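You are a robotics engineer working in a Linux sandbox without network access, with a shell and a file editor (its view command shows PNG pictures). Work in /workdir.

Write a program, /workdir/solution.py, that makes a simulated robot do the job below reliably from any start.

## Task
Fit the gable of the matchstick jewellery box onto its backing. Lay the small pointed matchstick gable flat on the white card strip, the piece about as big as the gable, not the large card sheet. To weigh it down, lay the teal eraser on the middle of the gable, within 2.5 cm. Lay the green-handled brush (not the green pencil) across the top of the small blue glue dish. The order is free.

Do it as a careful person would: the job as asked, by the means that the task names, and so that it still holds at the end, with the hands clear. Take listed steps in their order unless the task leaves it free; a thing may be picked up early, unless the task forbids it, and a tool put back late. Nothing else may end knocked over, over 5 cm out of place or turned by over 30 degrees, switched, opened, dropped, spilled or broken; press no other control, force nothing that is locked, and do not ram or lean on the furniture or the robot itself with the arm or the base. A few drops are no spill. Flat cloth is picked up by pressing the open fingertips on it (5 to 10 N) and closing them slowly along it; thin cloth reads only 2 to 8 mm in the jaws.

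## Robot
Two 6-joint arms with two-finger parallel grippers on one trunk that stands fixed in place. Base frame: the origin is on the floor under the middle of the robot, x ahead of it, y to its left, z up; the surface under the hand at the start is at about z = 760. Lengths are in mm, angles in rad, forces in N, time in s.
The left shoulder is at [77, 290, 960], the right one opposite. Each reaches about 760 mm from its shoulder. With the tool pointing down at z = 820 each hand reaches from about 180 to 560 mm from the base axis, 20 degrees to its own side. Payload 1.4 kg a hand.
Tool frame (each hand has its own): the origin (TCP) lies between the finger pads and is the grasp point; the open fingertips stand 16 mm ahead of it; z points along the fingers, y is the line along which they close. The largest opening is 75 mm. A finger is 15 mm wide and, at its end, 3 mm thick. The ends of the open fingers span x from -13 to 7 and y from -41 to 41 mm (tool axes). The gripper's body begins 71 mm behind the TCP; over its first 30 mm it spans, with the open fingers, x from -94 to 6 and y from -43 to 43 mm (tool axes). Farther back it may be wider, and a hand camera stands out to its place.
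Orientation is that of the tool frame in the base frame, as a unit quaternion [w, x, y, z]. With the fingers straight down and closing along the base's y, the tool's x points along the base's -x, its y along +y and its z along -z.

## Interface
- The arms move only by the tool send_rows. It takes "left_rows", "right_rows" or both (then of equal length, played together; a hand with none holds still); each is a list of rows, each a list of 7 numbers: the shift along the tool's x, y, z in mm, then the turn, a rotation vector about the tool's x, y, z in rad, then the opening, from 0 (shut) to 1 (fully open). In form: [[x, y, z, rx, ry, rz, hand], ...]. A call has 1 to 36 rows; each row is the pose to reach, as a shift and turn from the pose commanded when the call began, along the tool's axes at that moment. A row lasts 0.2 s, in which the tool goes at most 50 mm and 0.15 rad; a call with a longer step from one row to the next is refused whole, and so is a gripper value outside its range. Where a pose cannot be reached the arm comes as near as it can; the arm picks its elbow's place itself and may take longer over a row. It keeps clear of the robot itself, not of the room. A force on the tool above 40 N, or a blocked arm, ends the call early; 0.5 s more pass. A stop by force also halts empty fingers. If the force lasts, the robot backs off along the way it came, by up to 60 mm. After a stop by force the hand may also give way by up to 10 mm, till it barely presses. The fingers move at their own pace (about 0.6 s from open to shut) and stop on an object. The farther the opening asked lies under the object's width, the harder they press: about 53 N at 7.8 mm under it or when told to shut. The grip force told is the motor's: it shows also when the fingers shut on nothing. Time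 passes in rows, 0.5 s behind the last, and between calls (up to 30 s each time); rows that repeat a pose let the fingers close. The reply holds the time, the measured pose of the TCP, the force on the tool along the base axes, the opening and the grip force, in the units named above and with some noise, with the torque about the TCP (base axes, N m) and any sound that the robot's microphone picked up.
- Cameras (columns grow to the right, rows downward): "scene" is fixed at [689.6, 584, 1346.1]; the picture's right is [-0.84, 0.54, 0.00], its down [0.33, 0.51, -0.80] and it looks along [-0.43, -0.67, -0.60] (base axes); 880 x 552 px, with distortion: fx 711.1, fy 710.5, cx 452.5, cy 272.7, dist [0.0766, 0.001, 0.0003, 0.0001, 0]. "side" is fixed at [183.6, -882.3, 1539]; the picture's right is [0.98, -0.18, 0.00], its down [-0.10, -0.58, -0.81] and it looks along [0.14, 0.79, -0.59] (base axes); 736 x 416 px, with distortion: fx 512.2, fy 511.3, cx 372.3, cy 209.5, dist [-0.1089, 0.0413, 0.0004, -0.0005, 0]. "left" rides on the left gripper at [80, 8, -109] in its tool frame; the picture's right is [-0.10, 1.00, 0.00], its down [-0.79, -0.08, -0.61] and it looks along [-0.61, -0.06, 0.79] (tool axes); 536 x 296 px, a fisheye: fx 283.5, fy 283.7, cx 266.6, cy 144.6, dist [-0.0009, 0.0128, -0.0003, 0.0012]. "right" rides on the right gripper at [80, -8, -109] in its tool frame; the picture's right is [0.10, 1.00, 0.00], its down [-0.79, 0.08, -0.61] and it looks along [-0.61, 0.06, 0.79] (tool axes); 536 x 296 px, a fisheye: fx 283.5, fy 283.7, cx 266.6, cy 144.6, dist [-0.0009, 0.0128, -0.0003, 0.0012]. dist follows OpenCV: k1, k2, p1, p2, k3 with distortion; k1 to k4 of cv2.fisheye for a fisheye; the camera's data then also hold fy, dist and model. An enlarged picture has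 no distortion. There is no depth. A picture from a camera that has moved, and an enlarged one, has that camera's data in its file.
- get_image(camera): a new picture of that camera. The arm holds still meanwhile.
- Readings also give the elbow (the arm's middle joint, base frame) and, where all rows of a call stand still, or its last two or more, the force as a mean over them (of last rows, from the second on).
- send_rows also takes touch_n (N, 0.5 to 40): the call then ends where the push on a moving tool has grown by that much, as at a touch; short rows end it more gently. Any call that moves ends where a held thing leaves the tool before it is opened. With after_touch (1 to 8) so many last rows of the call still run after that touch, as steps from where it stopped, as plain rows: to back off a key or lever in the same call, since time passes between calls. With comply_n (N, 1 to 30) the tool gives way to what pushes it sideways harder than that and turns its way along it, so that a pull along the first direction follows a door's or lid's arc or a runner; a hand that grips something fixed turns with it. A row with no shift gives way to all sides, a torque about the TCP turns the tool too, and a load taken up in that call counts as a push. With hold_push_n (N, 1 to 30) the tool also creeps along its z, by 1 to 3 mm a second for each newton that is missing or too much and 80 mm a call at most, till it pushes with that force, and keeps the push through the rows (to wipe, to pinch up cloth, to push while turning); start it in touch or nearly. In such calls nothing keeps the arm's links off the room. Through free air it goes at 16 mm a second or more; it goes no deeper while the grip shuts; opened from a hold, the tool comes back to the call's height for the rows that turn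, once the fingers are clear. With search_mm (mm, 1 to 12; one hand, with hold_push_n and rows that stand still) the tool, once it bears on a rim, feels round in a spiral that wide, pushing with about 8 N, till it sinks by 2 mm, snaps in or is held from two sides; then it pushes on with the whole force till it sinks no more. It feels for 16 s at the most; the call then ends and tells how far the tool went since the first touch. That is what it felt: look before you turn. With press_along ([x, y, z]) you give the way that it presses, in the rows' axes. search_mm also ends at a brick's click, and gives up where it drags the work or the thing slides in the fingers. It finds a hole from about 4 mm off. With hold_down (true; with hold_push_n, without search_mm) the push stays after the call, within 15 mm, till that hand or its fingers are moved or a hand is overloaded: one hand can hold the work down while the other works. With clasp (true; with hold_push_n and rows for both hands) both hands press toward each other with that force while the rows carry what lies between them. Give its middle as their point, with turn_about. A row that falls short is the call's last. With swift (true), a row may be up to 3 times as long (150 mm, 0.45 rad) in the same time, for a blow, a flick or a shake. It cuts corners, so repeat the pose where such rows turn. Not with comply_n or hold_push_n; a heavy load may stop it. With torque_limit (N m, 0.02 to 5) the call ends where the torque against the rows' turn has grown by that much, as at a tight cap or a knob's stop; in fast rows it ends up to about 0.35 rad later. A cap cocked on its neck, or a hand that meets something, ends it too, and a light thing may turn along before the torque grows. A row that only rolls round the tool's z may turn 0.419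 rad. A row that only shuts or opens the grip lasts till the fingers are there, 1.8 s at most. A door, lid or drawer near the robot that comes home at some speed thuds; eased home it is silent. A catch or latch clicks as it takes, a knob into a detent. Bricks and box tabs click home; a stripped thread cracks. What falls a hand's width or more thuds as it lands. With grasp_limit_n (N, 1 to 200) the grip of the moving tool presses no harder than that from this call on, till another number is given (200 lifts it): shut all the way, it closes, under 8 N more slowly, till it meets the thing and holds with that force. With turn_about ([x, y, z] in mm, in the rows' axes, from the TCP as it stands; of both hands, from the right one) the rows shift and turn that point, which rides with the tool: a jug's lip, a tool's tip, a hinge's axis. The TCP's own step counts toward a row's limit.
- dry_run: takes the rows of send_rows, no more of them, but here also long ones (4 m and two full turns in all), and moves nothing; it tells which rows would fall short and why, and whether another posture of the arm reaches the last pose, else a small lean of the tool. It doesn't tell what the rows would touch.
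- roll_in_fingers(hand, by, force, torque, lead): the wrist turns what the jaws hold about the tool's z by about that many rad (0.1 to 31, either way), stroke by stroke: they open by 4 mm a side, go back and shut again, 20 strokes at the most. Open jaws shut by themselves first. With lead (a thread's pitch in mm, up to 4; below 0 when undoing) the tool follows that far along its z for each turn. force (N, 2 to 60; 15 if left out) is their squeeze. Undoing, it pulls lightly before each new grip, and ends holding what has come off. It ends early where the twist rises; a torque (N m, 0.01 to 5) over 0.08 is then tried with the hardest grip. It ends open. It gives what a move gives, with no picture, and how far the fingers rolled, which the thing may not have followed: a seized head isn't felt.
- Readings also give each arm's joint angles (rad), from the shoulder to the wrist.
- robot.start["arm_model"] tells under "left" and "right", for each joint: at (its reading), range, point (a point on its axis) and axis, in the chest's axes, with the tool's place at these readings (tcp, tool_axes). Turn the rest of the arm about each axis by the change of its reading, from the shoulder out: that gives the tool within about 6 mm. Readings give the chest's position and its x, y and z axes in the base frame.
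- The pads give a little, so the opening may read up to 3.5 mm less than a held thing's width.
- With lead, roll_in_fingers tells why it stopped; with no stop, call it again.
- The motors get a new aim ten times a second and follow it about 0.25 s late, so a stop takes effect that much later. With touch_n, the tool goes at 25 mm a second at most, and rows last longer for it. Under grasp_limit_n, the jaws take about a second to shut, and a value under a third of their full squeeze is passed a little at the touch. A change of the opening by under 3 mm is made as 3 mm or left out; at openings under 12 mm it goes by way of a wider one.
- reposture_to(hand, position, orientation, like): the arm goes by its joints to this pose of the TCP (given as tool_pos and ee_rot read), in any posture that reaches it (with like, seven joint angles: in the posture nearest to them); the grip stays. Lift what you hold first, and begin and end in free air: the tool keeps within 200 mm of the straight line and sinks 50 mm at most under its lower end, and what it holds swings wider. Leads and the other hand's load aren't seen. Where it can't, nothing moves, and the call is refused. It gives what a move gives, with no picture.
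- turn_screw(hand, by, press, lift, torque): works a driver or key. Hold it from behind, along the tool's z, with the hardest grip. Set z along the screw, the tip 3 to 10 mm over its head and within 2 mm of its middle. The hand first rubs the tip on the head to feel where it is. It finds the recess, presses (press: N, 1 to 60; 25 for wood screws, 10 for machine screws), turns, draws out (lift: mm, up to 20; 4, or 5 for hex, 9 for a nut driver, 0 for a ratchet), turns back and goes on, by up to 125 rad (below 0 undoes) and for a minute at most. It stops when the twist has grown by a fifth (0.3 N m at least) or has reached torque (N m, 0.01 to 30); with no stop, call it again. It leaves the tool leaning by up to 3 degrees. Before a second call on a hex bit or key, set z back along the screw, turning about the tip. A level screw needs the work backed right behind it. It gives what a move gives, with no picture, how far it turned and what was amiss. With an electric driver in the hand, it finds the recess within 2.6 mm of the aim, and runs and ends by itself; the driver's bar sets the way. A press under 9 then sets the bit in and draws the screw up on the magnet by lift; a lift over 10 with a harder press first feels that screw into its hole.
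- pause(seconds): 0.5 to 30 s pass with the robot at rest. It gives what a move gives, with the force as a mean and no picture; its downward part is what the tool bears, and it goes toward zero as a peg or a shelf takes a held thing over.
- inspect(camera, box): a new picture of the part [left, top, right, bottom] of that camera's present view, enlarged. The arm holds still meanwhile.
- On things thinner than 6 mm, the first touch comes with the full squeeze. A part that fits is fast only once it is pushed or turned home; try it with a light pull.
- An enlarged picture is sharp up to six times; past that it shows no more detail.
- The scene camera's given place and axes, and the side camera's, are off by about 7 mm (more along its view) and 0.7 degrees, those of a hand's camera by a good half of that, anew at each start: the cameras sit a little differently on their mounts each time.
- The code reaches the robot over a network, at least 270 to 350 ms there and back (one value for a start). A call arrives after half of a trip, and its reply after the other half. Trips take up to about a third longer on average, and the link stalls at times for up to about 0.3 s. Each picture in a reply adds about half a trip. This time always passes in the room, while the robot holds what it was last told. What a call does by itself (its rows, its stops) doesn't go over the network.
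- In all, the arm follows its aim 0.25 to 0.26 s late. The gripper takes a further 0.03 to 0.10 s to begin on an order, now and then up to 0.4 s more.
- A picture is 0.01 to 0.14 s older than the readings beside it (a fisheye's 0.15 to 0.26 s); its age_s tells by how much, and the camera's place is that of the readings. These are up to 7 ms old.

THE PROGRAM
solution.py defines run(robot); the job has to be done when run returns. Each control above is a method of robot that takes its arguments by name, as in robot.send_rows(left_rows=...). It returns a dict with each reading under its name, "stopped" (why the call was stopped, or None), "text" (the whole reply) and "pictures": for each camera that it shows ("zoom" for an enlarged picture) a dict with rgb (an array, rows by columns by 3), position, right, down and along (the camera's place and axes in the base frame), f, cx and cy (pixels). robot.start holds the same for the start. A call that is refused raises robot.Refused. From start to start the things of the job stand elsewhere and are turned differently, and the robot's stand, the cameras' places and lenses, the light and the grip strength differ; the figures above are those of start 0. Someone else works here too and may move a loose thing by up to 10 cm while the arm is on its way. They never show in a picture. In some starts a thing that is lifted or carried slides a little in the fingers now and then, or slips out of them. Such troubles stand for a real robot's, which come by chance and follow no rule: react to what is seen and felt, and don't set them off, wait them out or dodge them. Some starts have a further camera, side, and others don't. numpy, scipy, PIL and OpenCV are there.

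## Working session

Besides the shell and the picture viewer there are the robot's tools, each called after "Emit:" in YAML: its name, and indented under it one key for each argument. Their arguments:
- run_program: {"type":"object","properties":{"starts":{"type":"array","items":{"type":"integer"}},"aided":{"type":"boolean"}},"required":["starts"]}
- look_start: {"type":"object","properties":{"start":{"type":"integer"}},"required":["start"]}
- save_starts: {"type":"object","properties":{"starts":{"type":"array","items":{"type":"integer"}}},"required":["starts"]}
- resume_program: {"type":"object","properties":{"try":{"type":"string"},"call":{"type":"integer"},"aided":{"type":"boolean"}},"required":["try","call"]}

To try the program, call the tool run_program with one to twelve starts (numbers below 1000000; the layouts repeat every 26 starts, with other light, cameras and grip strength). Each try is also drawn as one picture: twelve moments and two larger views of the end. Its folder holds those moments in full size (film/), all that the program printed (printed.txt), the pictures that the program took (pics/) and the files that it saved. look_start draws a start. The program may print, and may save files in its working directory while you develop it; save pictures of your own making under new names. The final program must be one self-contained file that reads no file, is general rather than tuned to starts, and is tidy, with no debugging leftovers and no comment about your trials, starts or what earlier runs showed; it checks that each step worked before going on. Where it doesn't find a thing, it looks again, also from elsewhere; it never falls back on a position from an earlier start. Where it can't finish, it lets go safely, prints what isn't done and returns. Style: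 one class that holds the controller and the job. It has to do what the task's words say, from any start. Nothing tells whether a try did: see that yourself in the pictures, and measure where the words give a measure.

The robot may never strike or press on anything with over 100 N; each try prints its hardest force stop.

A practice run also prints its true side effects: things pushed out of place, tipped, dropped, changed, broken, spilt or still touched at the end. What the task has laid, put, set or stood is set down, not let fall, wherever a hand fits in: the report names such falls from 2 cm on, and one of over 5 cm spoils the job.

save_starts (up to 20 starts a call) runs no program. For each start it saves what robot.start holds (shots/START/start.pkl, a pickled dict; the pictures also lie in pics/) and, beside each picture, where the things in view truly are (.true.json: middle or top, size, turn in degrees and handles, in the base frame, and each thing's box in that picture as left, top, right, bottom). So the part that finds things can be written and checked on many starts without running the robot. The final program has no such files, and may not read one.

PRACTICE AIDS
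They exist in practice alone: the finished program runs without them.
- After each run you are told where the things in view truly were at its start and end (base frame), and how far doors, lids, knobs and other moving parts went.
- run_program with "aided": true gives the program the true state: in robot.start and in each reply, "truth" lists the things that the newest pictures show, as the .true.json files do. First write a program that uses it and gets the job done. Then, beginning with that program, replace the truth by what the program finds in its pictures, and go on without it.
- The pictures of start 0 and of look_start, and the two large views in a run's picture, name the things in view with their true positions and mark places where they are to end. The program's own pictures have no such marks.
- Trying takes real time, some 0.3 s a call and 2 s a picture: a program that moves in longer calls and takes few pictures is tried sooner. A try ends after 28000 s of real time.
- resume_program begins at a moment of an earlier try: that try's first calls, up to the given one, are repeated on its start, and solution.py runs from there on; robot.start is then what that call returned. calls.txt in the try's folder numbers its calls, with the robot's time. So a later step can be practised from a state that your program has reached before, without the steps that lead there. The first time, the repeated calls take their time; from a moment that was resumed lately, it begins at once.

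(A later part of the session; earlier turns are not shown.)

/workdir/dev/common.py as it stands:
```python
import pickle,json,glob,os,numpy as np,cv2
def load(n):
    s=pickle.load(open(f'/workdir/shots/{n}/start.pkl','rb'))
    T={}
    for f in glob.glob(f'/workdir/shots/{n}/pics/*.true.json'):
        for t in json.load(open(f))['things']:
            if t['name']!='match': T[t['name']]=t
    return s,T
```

```bash
cd /workdir/dev; python3 -c "
from common import *
for k in range(0,28,4):
    ims=[cv2.putText(load(n)[0]['pictures']['scene']['rgb'].copy(),str(n),(10,40),0,1.2,(255,0,0),2) for n in range(k,k+4)]
    m=np.vstack([np.hstack(ims[:2]),np.hstack(ims[2:])])
    cv2.imwrite(f'scene_{k}.png',m[...,::-1])
"
```

```text
(no output)
```

View /workdir/dev/scene_0.png

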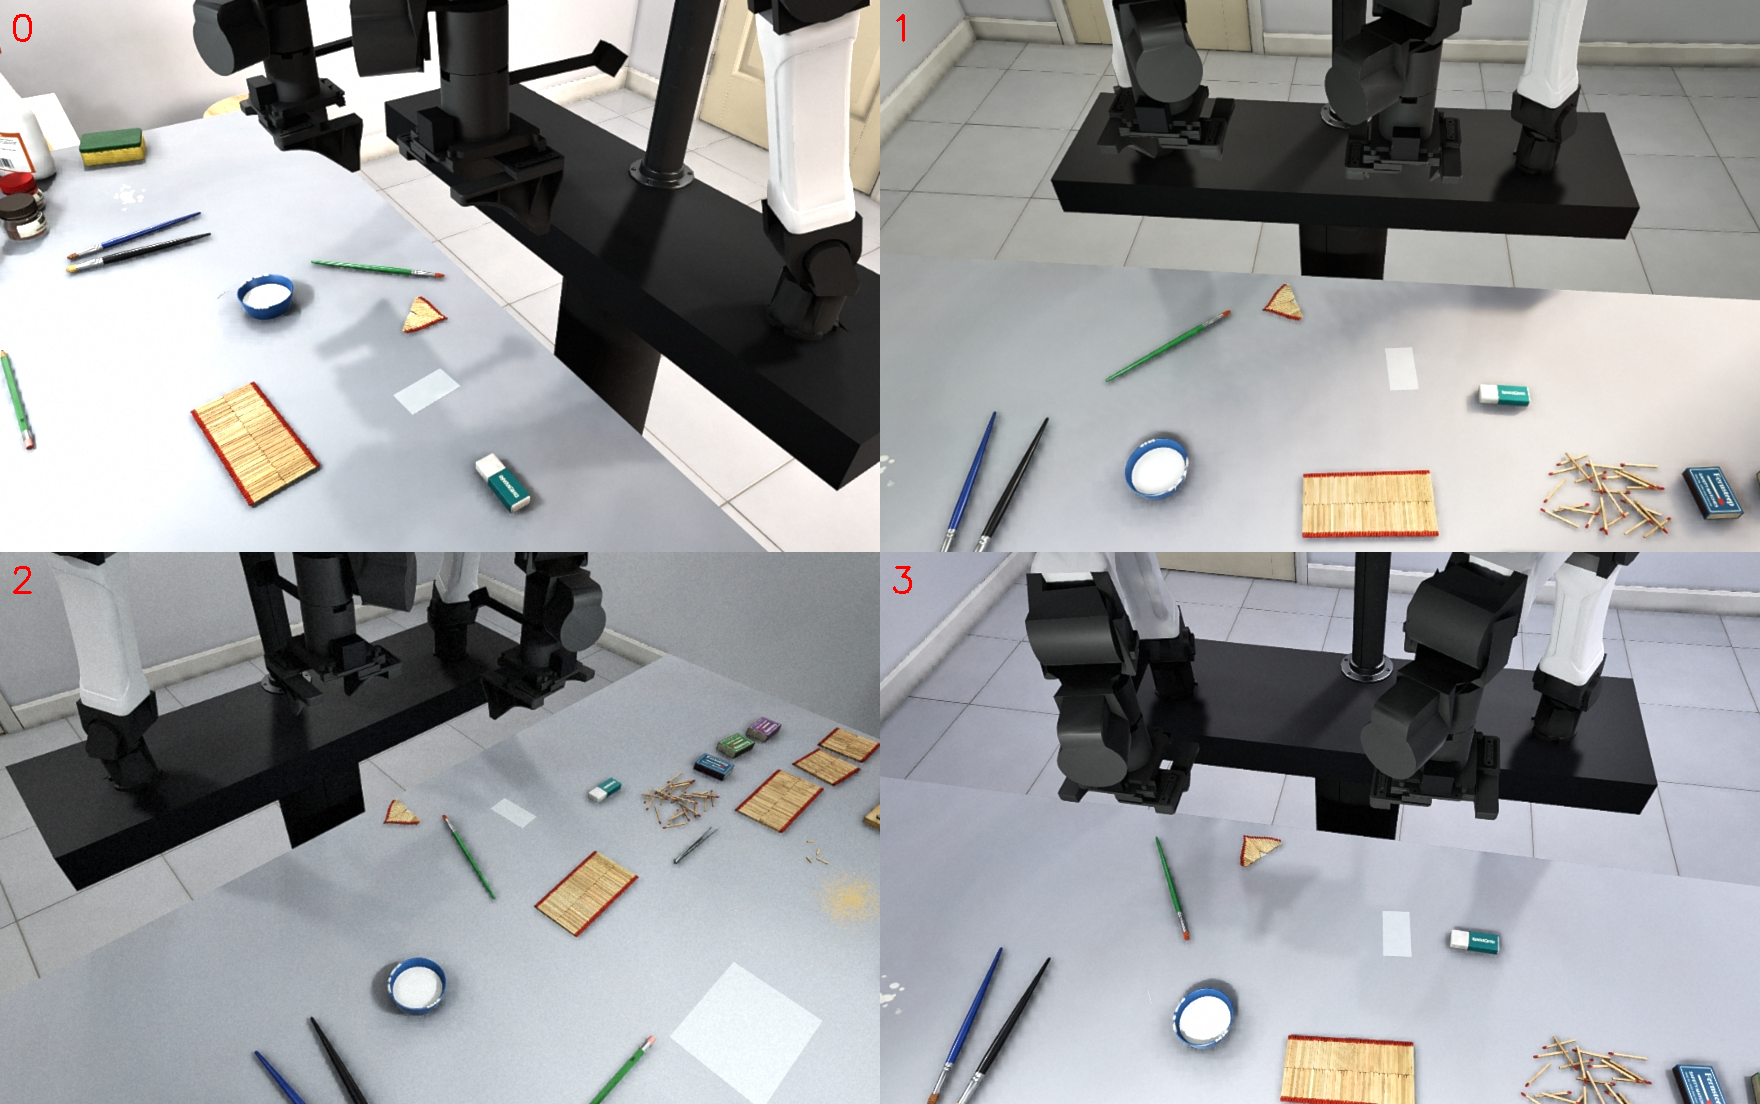

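View /workdir/dev/scene_4.png

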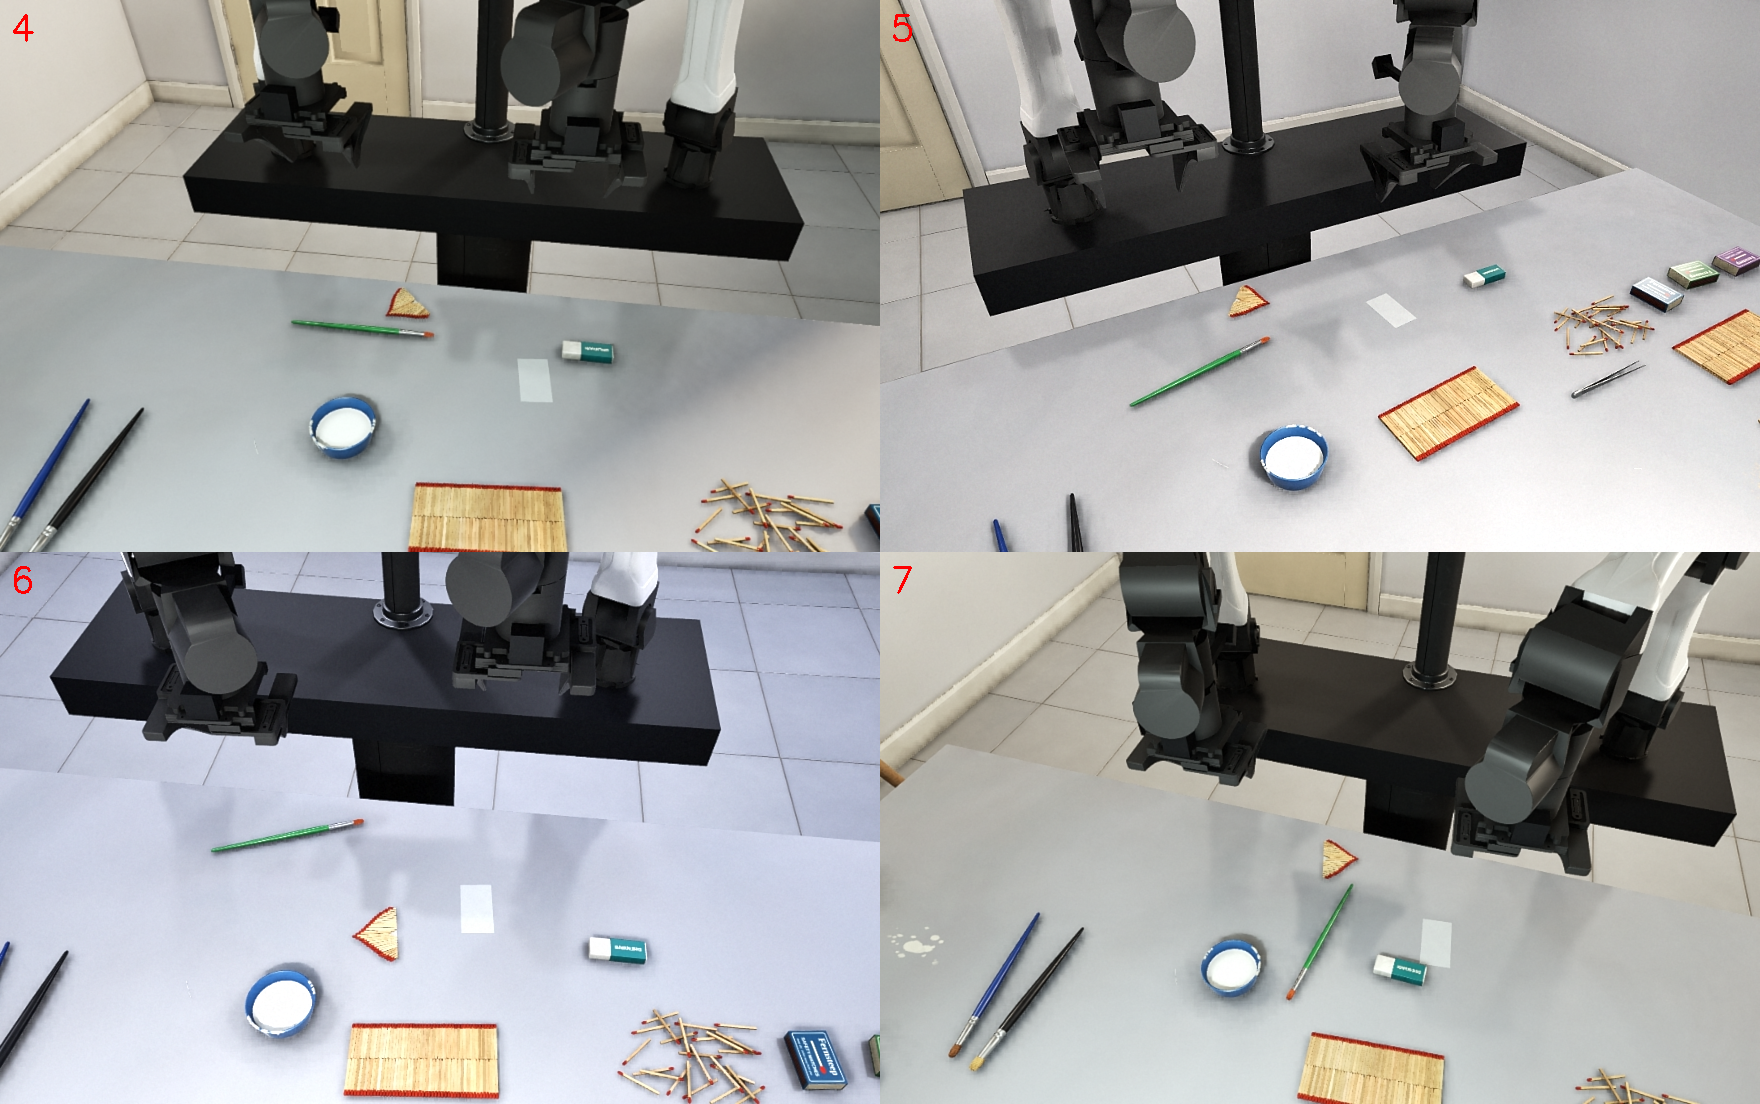

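View /workdir/dev/scene_8.png

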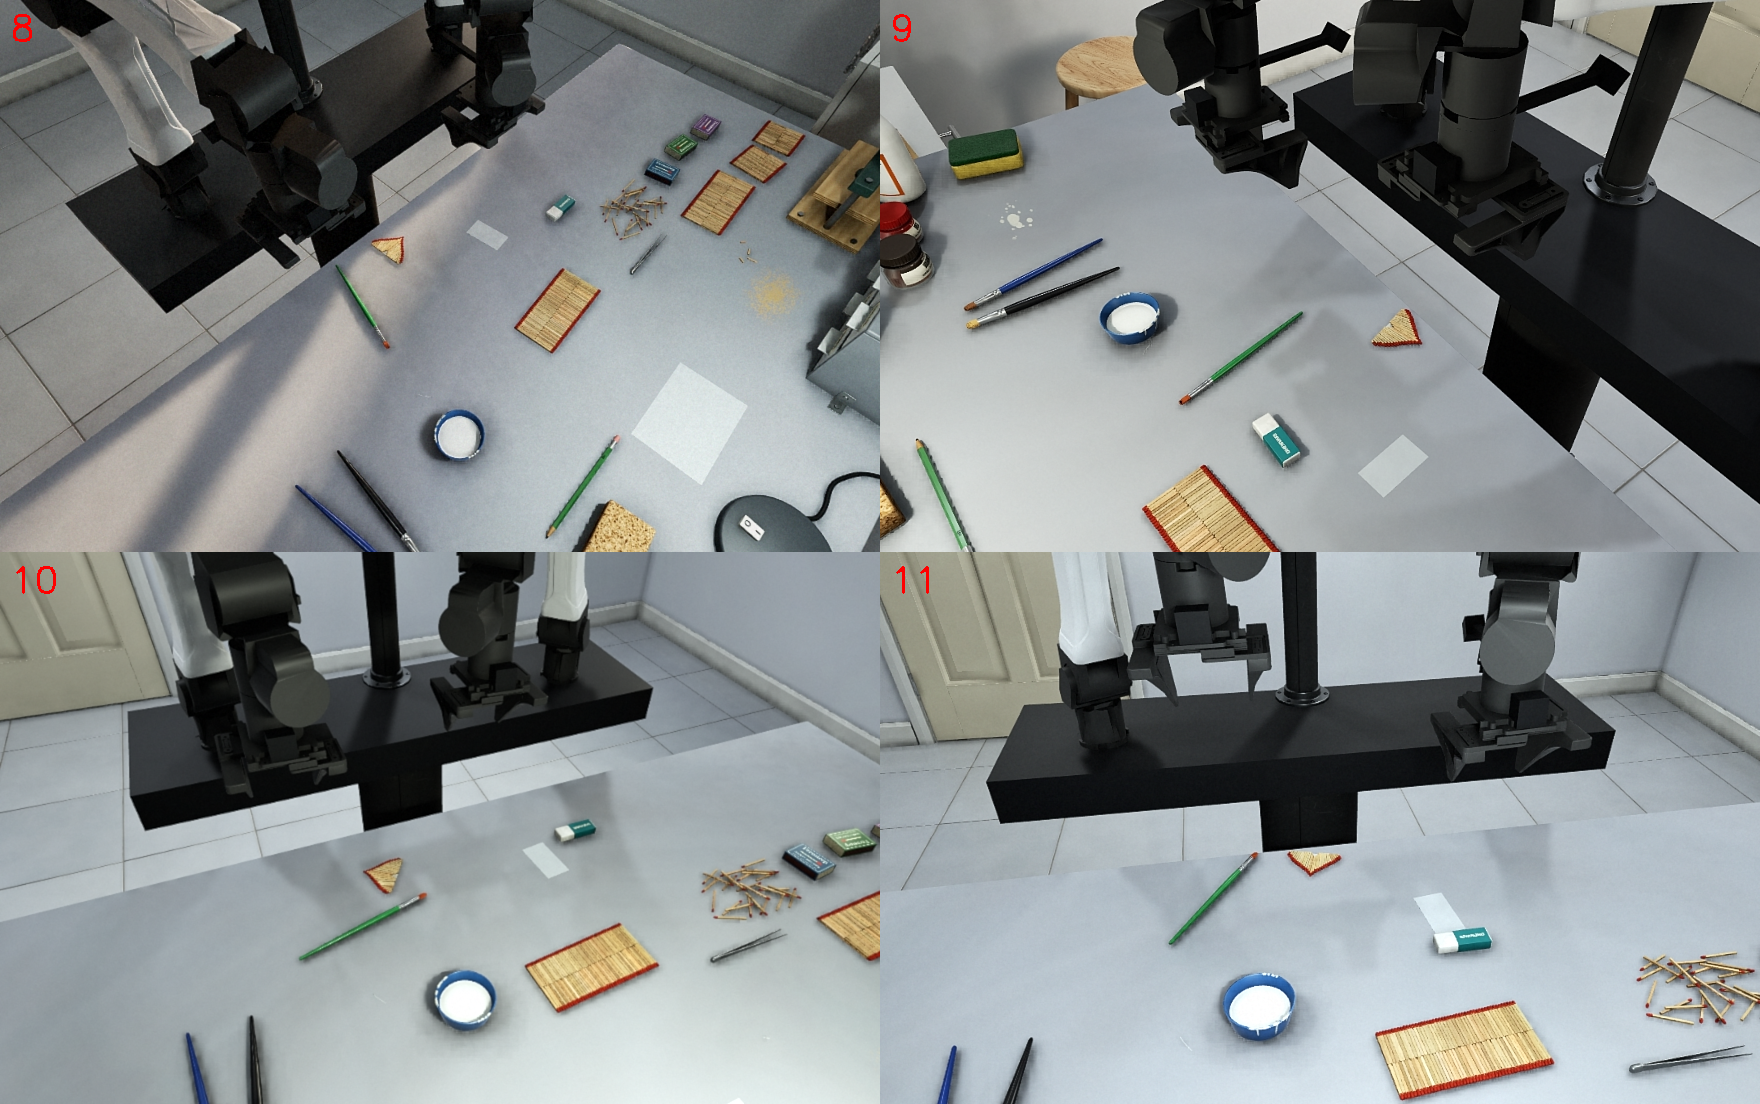

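```bash
cd /workdir/dev; cat >> common.py <<'E'
def project(p,P):
    d=np.asarray(P,float)-p['position']
    x=d@p['right'];y=d@p['down'];z=d@p['along']
    fy=p.get('fy',p['f']); k=p.get('dist'); m=p.get('model')
    if m=='fisheye':
        r=np.hypot(x,y);th=np.arctan2(r,z);t2=th*th
        s=th*(1+t2*(k[0]+t2*(k[1]+t2*(k[2]+t2*k[3]))))/np.maximum(r,1e-9)
        a,b=x*s,y*s
    else:
        a,b=x/z,y/z
        if k is not None:
            r2=a*a+b*b;g=1+r2*(k[0]+r2*(k[1]+r2*k[4]))
            a,b=a*g+2*k[2]*a*b+k[3]*(r2+2*a*a),b*g+k[2]*(r2+2*b*b)+2*k[3]*a*b
    return np.stack([p['cx']+p['f']*a,p['cy']+fy*b],-1)
def ortho(p,x0,x1,y0,y1,res=1,z=760):
    xs=np.arange(x1,x0,-res);ys=np.arange(y1,y0,-res)
    X,Y=np.meshgrid(xs,ys,indexing='ij')
    uv=project(p,np.stack([X,Y,np.full(X.shape,z)],-1)).astype(np.float32)
    return cv2.remap(p['rgb'],uv[...,0],uv[...,1],cv2.INTER_LINEAR)
E
python3 -c "
from common import *
for k in (0,13):
    ims=[]
    for n in range(k,k+13):
        s,T=load(n)
        im=ortho(s['pictures']['scene'],170,700,-380,400,1.6)
        ims.append(cv2.putText(im,str(n),(10,30),0,1,(255,0,0),2))
    ims+= [ims[0]*0]*3
    m=np.vstack([np.hstack(ims[i:i+4]) for i in range(0,16,4)])
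    cv2.imwrite(f'top_{k}.png',m[...,::-1])
"
```

```text
(no output)
```

View /workdir/dev/top_0.png

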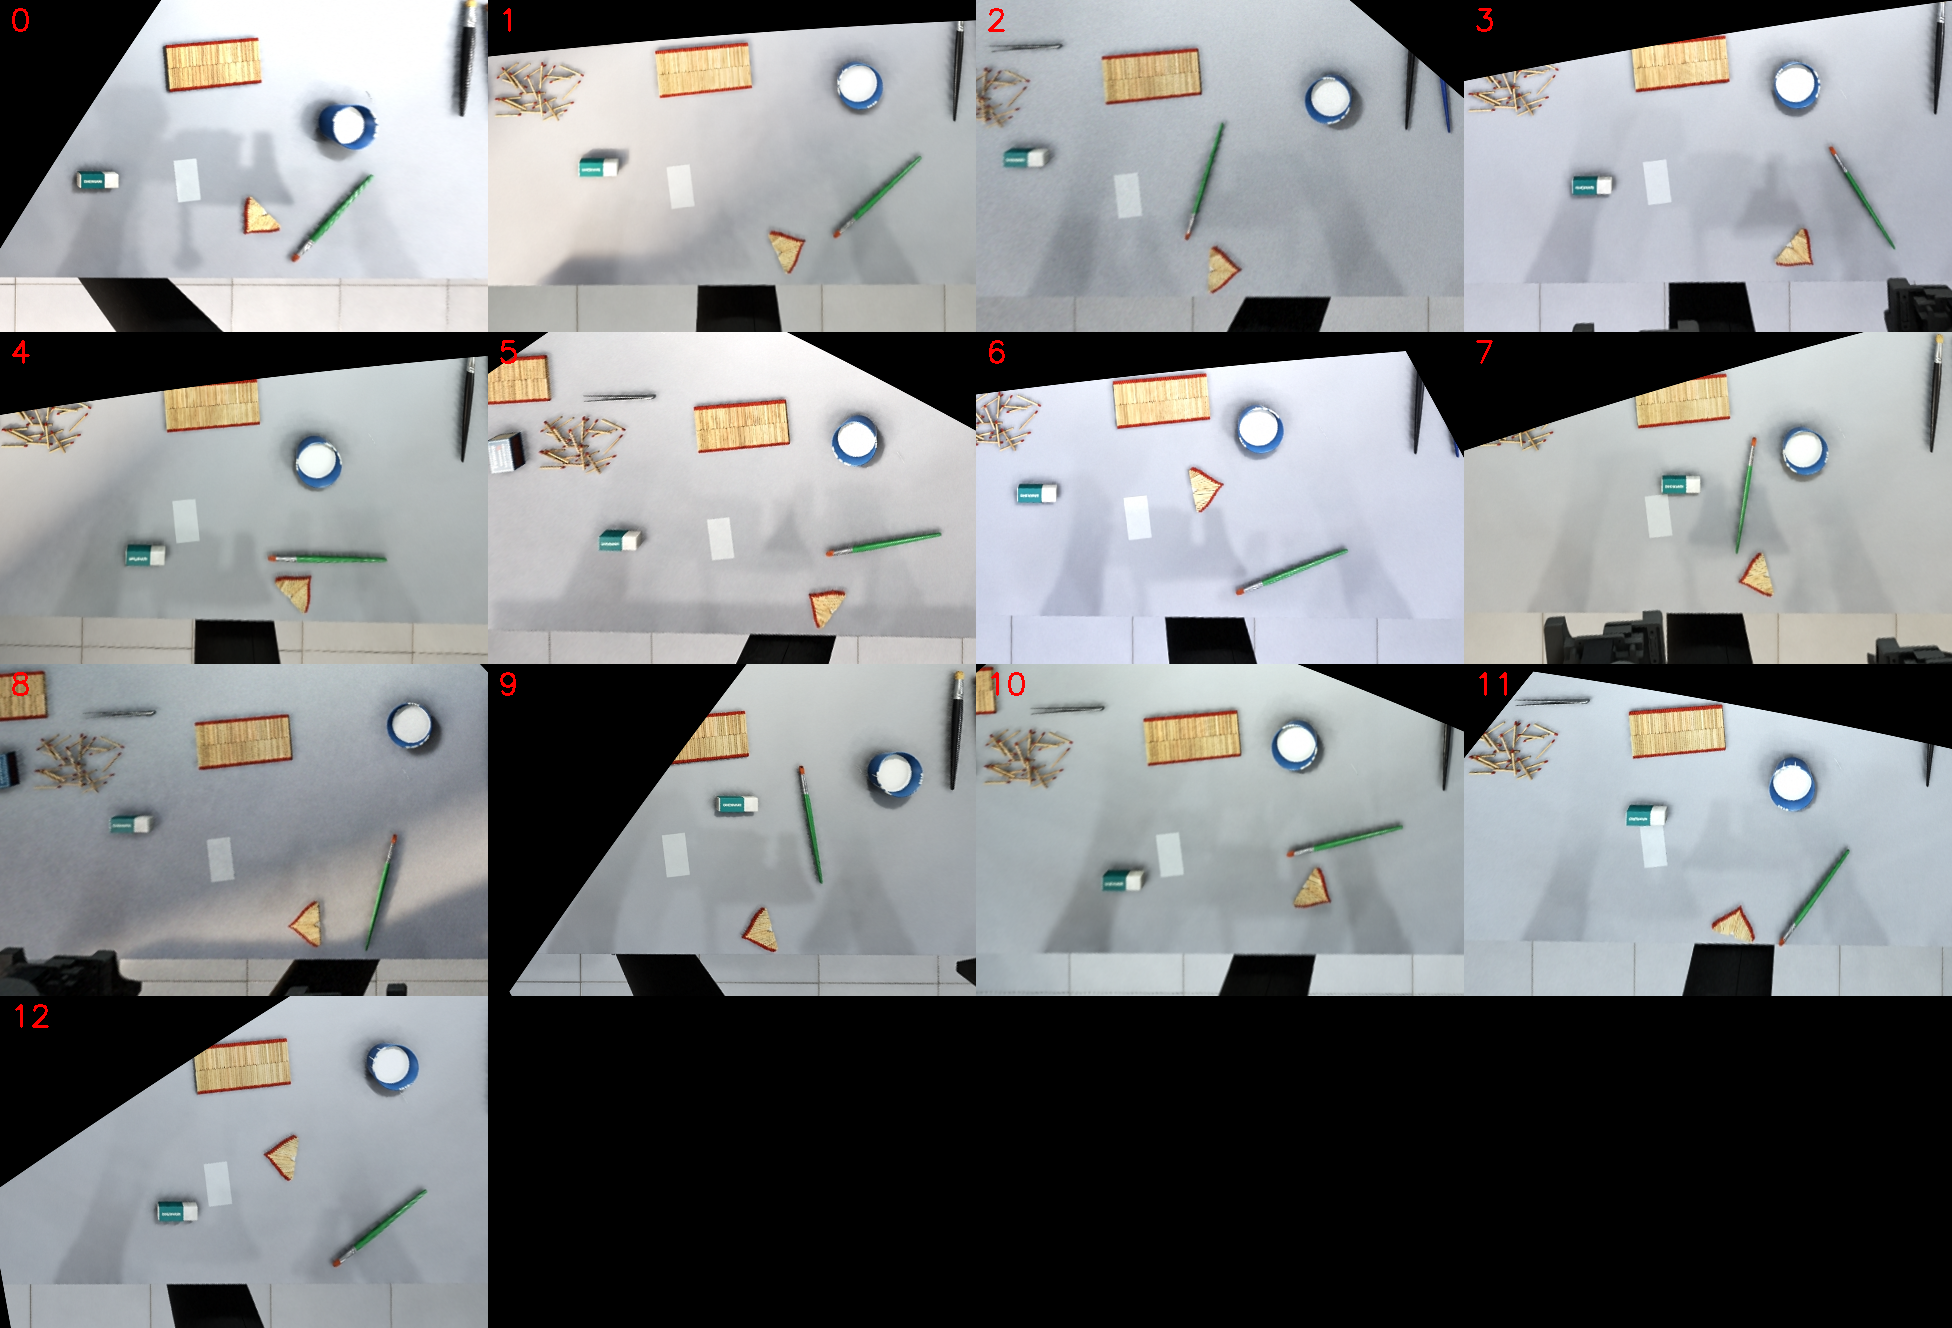

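View /workdir/dev/top_13.png

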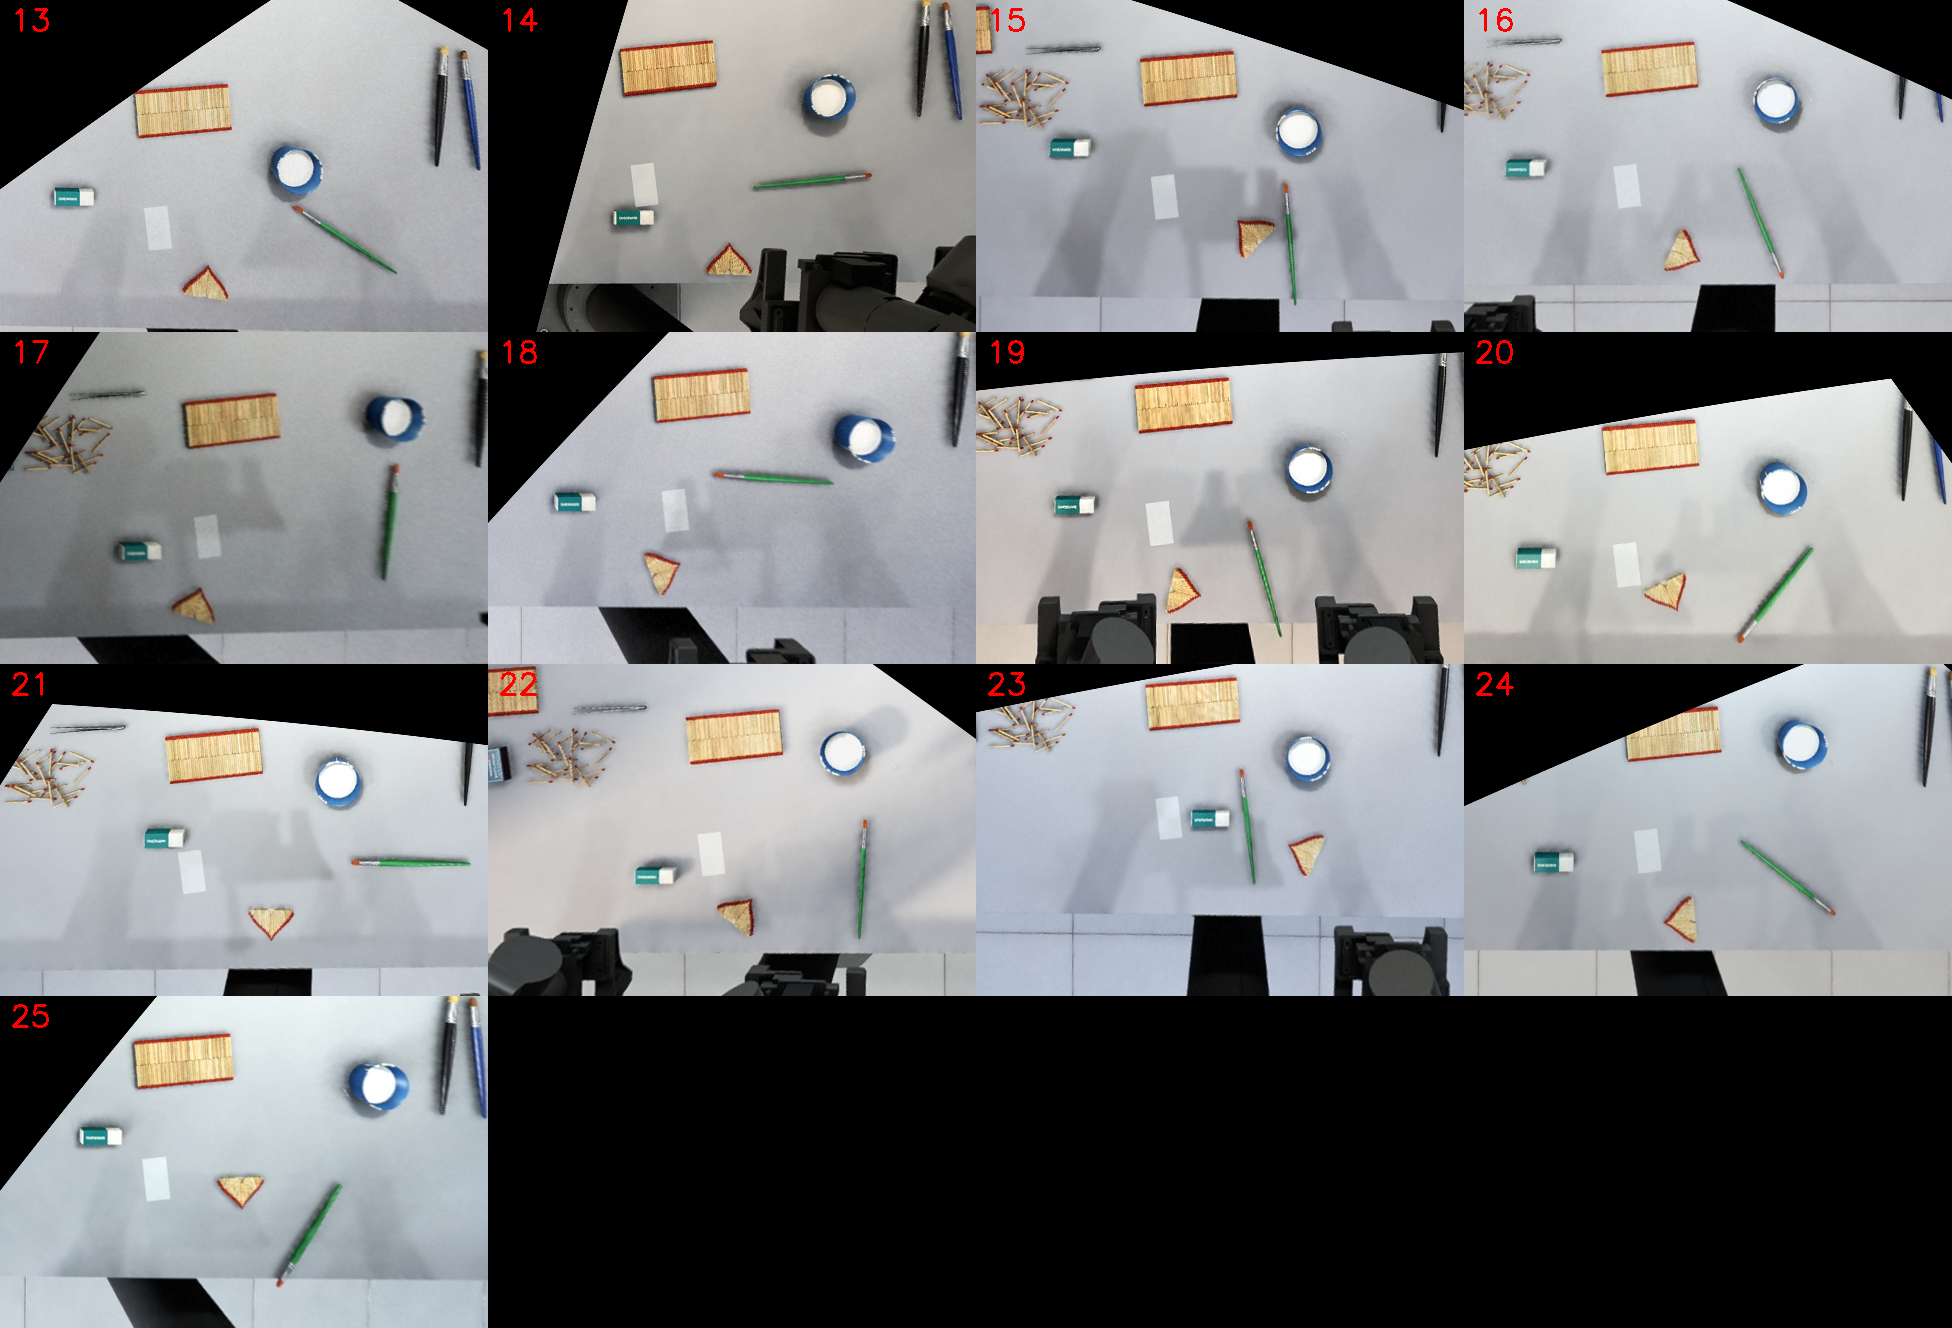

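```bash
cd /workdir/dev; python3 -c "
from common import *
ims=[]
for n in (0,2,8):
    s,T=load(n)
    ims.append(np.hstack([cv2.resize(s['pictures'][c]['rgb'],None,fx=1.6,fy=1.6,interpolation=cv2.INTER_CUBIC) for c in ('left','right')]))
cv2.imwrite('a.png',np.vstack(ims)[...,::-1])
for n in range(0,40,3):
    s,T=load(n)
    print(n,[(c,p['rgb'].shape[:2],p['f'],p['model']) for c,p in s['pictures'].items()])
"
cat > /workdir/solution.py <<'E'
import numpy as np, pickle
from scipy.spatial.transform import Rotation as Rot
def run(robot):
    log=[]
    def rec(tag,r):
        log.append((tag,r)); print('==',tag, list(r['pictures'])); print(r['text']); return r
    rec('start',robot.start)
    print([k for k in robot.start], [m for m in dir(robot) if not m.startswith('_')])
    rec('pause',robot.pause(seconds=1))
    rec('dry',dict(pictures={},**{k:v for k,v in robot.dry_run(right_rows=[[-300,0,100,0,0,0,1]]).items() if k!='pictures'}))
    rec('down',robot.send_rows(right_rows=[[0,0,20*i,0,0,0,1] for i in range(1,6)]))
    rec('pause',robot.pause(seconds=1))
    rec('img',robot.get_image(camera='right'))
    rec('zoom',robot.inspect(camera='right',box=[170,60,370,200]))
    rec('zoom',robot.inspect(camera='scene',box=[200,50,450,300]))
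    rec('half',robot.send_rows(right_rows=[[0,0,0,0,0,0,0.5]]*2))
    rec('img',robot.get_image(camera='right'))
    rec('shut',robot.send_rows(right_rows=[[0,0,0,0,0,0,0.0]]*2))
    rec('img',robot.get_image(camera='right'))
    rec('side',robot.send_rows(right_rows=[[0,-40,0,0,0,0,1],[0,-80,0,0,0,0,1],[0,-120,0,0,0,0,1]]))
    rec('touch',robot.send_rows(right_rows=[[0,0,4*i,0,0,0,1] for i in range(1,26)],touch_n=5))
    rec('pause',robot.pause(seconds=1))
    rec('img',robot.get_image(camera='right'))
    rec('zero',robot.send_rows(right_rows=[[0,0,0,0,0,0,1]]*3))
    rec('push',robot.send_rows(right_rows=[[0,0,0,0,0,0,1]]*8,hold_push_n=6))
    rec('img',robot.get_image(camera='right'))
    rec('up',robot.send_rows(right_rows=[[0,0,-20*i,0,0,0,1] for i in range(1,3)]))
    pickle.dump(log,open('log.pkl','wb'))
E
```

```text
0 [('scene', (552, 880), 711.1, 'radial'), ('right', (296, 536), 283.5, 'fisheye'), ('left', (296, 536), 283.5, 'fisheye'), ('side', (416, 736), 512.2, 'radial')]
3 [('scene', (552, 880), 616.0, 'radial'), ('right', (296, 536), 283.5, 'fisheye'), ('left', (296, 536), 283.5, 'fisheye'), ('side', (416, 736), 461.1, 'radial')]
6 [('scene', (552, 880), 732.8, 'radial'), ('right', (296, 536), 283.5, 'fisheye'), ('left', (296, 536), 283.5, 'fisheye'), ('side', (416, 736), 512.2, 'radial')]
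9 [('scene', (552, 880), 732.8, 'radial'), ('right', (296, 536), 283.5, 'fisheye'), ('left', (296, 536), 283.5, 'fisheye'), ('side', (416, 736), 409.4, 'radial')]
12 [('scene', (552, 880), 732.8, 'radial'), ('right', (296, 536), 283.5, 'fisheye'), ('left', (296, 536), 283.5, 'fisheye'), ('side', (416, 736), 428.2, 'radial')]
15 [('scene', (552, 880), 642.1, 'radial'), ('right', (296, 536), 283.5, 'fisheye'), ('left', (296, 536), 283.5, 'fisheye'), ('side', (416, 736), 453.2, 'radial')]
18 [('scene', (552, 880), 732.8, 'radial'), ('right', (296, 536), 283.5, 'fisheye'), ('left', (296, 536), 283.5, 'fisheye'), ('side', (416, 736), 489.9, 'radial')]
21 [('scene', (552, 880), 636.0, 'radial'), ('right', (296, 536), 283.5, 'fisheye'), ('left', (296, 536), 283.5, 'fisheye'), ('side', (416, 736), 500.0, 'radial')]
24 [('scene', (552, 880), 732.8, 'radial'), ('right', (296, 536), 283.5, 'fisheye'), ('left', (296, 536), 283.5, 'fisheye'), ('side', (416, 736), 512.2, 'radial')]
27 [('scene', (552, 880), 704.3, 'radial'), ('right', (296, 536), 283.5, 'fisheye'), ('left', (296, 536), 283.5, 'fisheye'), ('side', (416, 736), 512.2, 'radial')]
30 [('scene', (552, 880), 584.7, 'radial'), ('right', (296, 536), 283.5, 'fisheye'), ('left', (296, 536), 283.5, 'fisheye'), ('side', (416, 736), 512.2, 'radial')]
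33 [('scene', (552, 880), 732.8, 'radial'), ('right', (296, 536), 283.5, 'fisheye'), ('left', (296, 536), 283.5, 'fisheye'), ('side', (416, 736), 512.2, 'radial')]
36 [('scene', (552, 880), 647.0, 'radial'), ('right', (296, 536), 283.5, 'fisheye'), ('left', (296, 536), 283.5, 'fisheye'), ('side', (416, 736), 512.2, 'radial')]
39 [('scene', (552, 880), 626.7, 'radial'), ('right', (296, 536), 283.5, 'fisheye'), ('left', (296, 536), 283.5, 'fisheye'), ('side', (416, 736), 512.2, 'radial')]
```

View /workdir/dev/a.png

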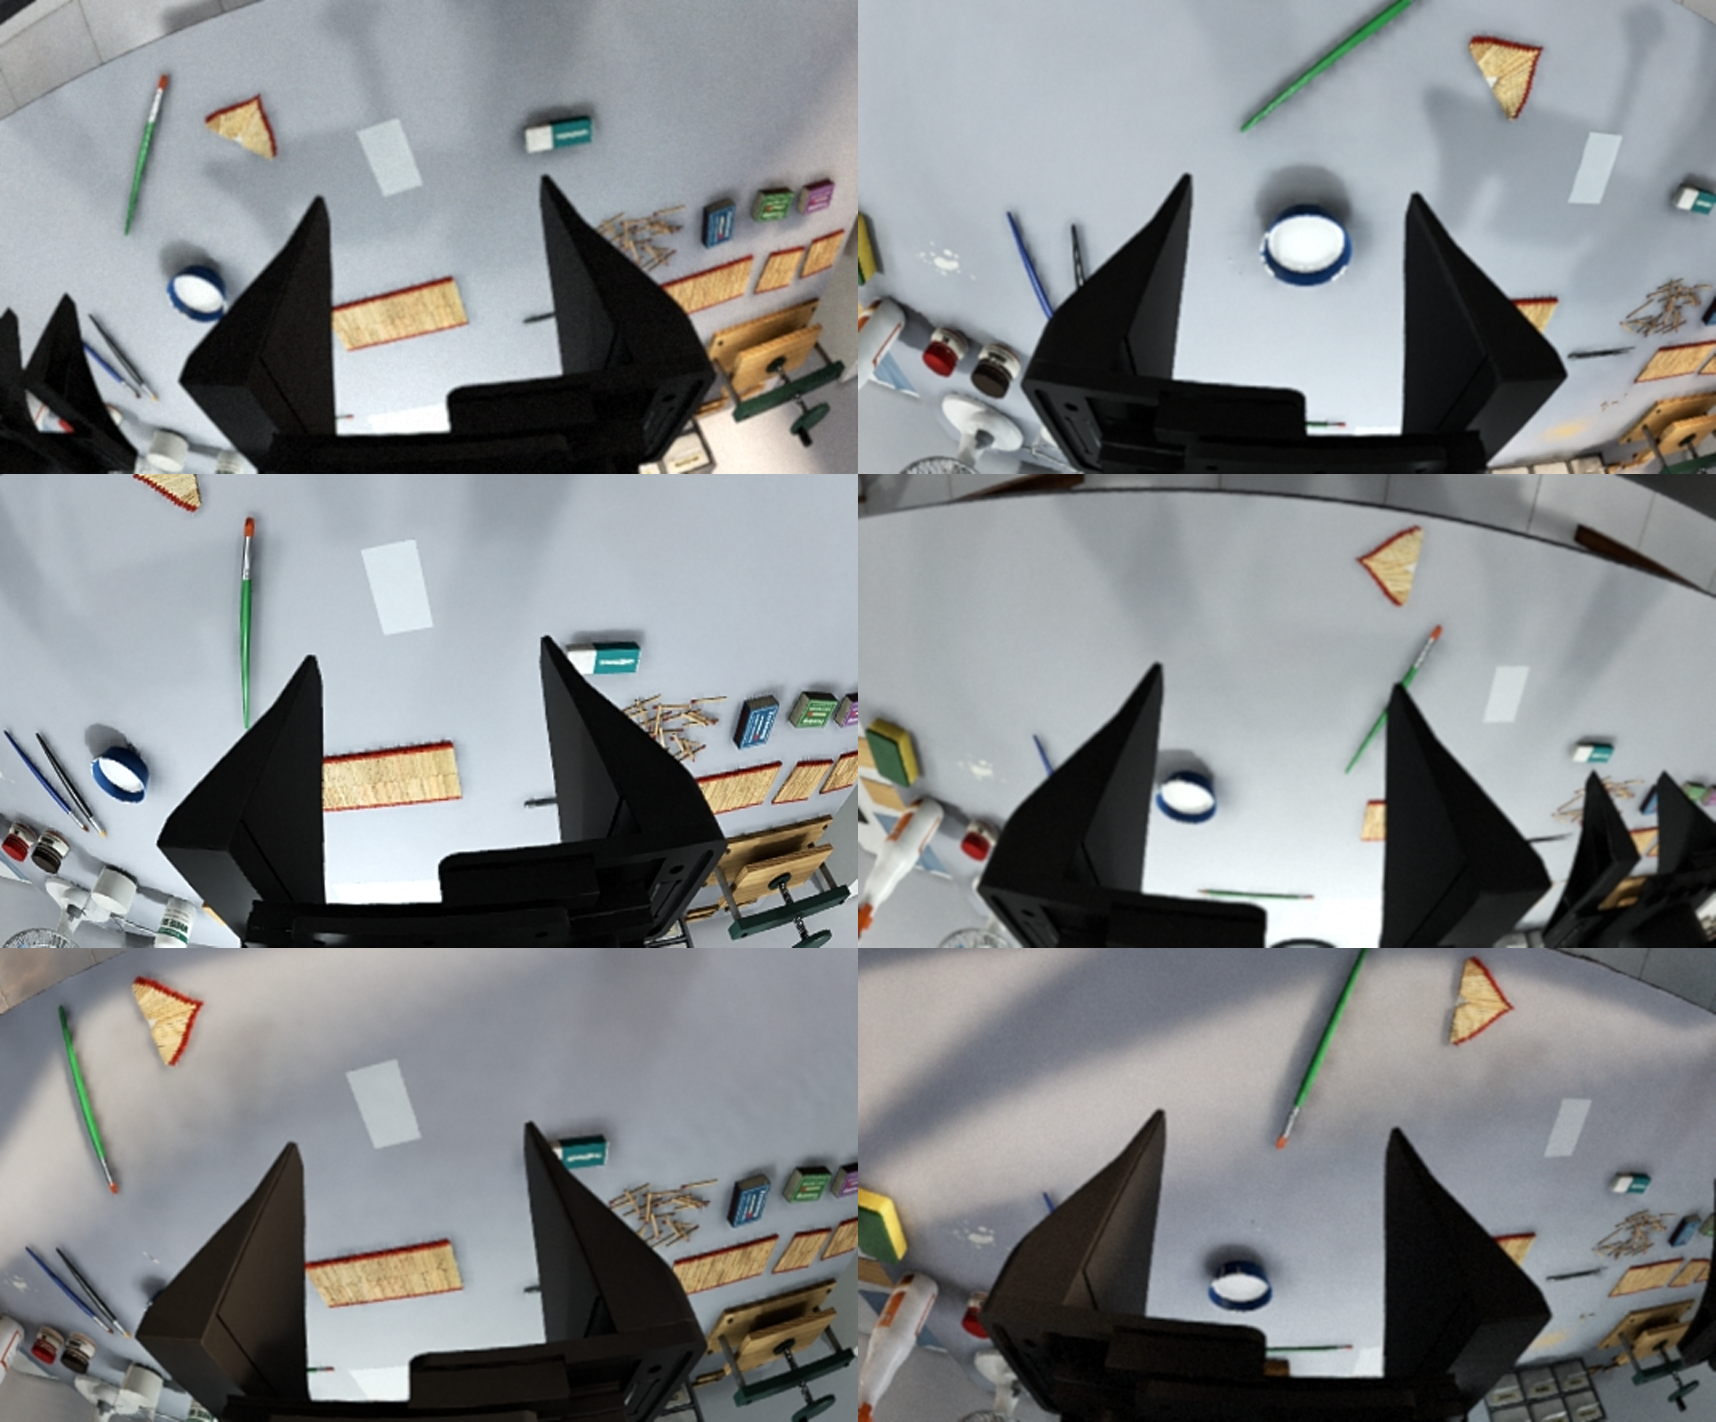

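Emit:
run_program:
  starts: [0]
  aided: true

```text
start 0: the program ran to its end; ended at 25 s after 19 calls; force stops 0; side effects: none; picture: runs/003_start0/film.png
truly, at the start (base frame, mm): matchstick gable middle [337.0, -10.0, 762.0], turned 124.0 degrees; card strip middle [400.0, 100.0, 760.0], its own corners [[364.0, 114.0, 760.0], [368.0, 77.0, 760.0], [436.0, 85.0, 760.0], [432.0, 122.0, 760.0]], 100% lying open; eraser middle [403.0, 249.0, 766.0], turned -90.0 degrees; glue brush middle [341.0, -133.0, 764.0], turned 137.0 degrees; glue dish middle [496.0, -140.0, 773.0], turned 27.0 degrees; varnish brush middle [602.0, -344.0, 766.0], turned -4.0 degrees; match middle [516.0, 301.0, 761.0], turned -66.0 degrees; match middle [530.0, 290.0, 761.0], turned -71.0 degrees; match middle [526.0, 306.0, 764.0], turned 33.0 degrees; long matchstick panel middle [588.0, 62.0, 763.0], turned -90.0 degrees; match middle [556.0, 274.0, 761.0], turned -43.0 degrees; match middle [536.0, 318.0, 761.0], turned 113.0 degrees; match middle [521.0, 336.0, 761.0], turned -92.0 degrees; match middle [536.0, 323.0, 764.0], turned 7.0 degrees; paint brush middle [596.0, -393.0, 765.0], turned 7.0 degrees; match middle [574.0, 290.0, 761.0], turned 106.0 degrees
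truly, at the end (base frame, mm): matchstick gable middle [337.0, -10.0, 762.0], turned 124.0 degrees; card strip middle [400.0, 100.0, 760.0], its own corners [[364.0, 114.0, 760.0], [368.0, 77.0, 760.0], [436.0, 85.0, 760.0], [432.0, 122.0, 760.0]], 100% lying open; eraser middle [403.0, 249.0, 766.0], turned -90.0 degrees; glue brush middle [341.0, -133.0, 764.0], turned 137.0 degrees; glue dish middle [496.0, -140.0, 773.0], turned 27.0 degrees; card sliver middle [537.0, -196.0, 760.0], turned -90.0 degrees; varnish brush middle [602.0, -344.0, 766.0], turned -4.0 degrees; paint brush middle [596.0, -393.0, 765.0], turned 7.0 degrees; match middle [516.0, 301.0, 761.0], turned -66.0 degrees; match middle [530.0, 290.0, 761.0], turned -71.0 degrees; match middle [526.0, 306.0, 764.0], turned 33.0 degrees; match middle [556.0, 274.0, 761.0], turned -43.0 degrees; long matchstick panel middle [588.0, 62.0, 763.0], turned -90.0 degrees; match middle [536.0, 318.0, 761.0], turned 113.0 degrees; match middle [521.0, 336.0, 761.0], turned -92.0 degrees; match middle [536.0, 323.0, 764.0], turned 7.0 degrees
en
== zero []
clock: 20.8
left_tool_pos: [309.7, 125.3, 1000.8]
left_ee_rot: [0.003, 0.0, 1.0, -0.007]
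left_wrist_force: [0.1, -0.5, 0.1]
left_mean force: [-0.14, 0.29, -0.26]
left_torque: [0.01, 0.03, 0.01]
left_opening: 75.1
left_grasp_force: 0.1
left_joint angles: [0.532, 0.258, 0.0, 1.447, 1.422, 1.564, 0.532]
left_elbow: [135.0, 255.0, 1215.0]
right_tool_pos: [367.7, -277.3, 775.7]
right_ee_rot: [0.008, -0.002, 1.0, -0.003]
right_wrist_force: [0.9, -0.1, -0.5]
right_mean force: [1.22, 0.08, 0.37]
right_torque: [0.0, 0.04, 0.02]
right_opening: 75.1
right_grasp_force: 0.0
right_joint angles: [0.068, 0.559, 0.0, 1.977, 0.59, 1.578, 0.065]
right_elbow: [220.1, -289.0, 1184.0]
right joints allow a turn about the tool's z of: [2.094, -2.094]
chest position: [0.0, 0.0, 960.2]
chest axes: [[1.0, 0.0, 0.0], [0.0, 1.0, 0.0], [0.0, 0.0, 1.0]]
== push []
clock: 23.2
left_tool_pos: [309.7, 125.3, 1000.8]
left_ee_rot: [0.003, 0.0, 1.0, -0.007]
left_wrist_force: [0.0, 0.4, -0.7]
left_mean force: [-0.15, 0.19, -0.04]
left_torque: [0.0, -0.01, 0.01]
left_opening: 75.1
left_grasp_force: 0.1
left_joint angles: [0.532, 0.258, 0.0, 1.447, 1.422, 1.564, 0.532]
left_elbow: [135.0, 255.0, 1215.0]
right_tool_pos: [368.2, -277.4, 774.0]
right_ee_rot: [0.01, -0.002, 1.0, -0.002]
right_wrist_force: [-0.5, -0.2, 6.5]
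right_mean force: [-0.36, -0.14, 6.62]
right_torque: [0.19, 0.08, -0.04]
right_opening: 74.8
right_grasp_force: 0.0
right_joint angles: [0.068, 0.562, 0.0, 1.979, 0.583, 1.578, 0.065]
right_elbow: [220.0, -289.0, 1182.8]
right joints allow a turn about the tool's z of: [2.094, -2.094]
chest position: [-0.1, 0.0, 960.2]
chest axes: [[1.0, 0.0, 0.0001], [0.0, 1.0, 0.0], [-0.0001, 0.0, 1.0]]
== img ['right']
taken
== up []
clock: 24.9
left_tool_pos: [309.7, 125.3, 1000.8]
left_ee_rot: [0.003, 0.0, 1.0, -0.007]
left_wrist_force: [-0.1, 0.3, 0.1]
left_torque: [0.01, 0.0, -0.01]
left_opening: 75.1
left_grasp_force: 0.1
left_joint angles: [0.532, 0.258, 0.0, 1.447, 1.422, 1.564, 0.532]
left_elbow: [135.0, 255.0, 1215.0]
right_tool_pos: [362.1, -277.3, 797.7]
right_ee_rot: [0.0, -0.002, 1.0, -0.003]
right_wrist_force: [0.2, -0.1, -2.4]
right_torque: [-0.04, 0.01, 0.03]
right_opening: 75.1
right_grasp_force: 0.0
right_joint angles: [0.068, 0.503, 0.0, 1.963, 0.677, 1.576, 0.065]
right_elbow: [207.0, -290.0, 1191.1]
right joints allow a turn about the tool's z of: [2.094, -2.094]
chest position: [0.0, 0.0, 960.2]
chest axes: [[1.0, 0.0, 0.0], [0.0, 1.0, 0.0], [0.0, 0.0, 1.0]]
```

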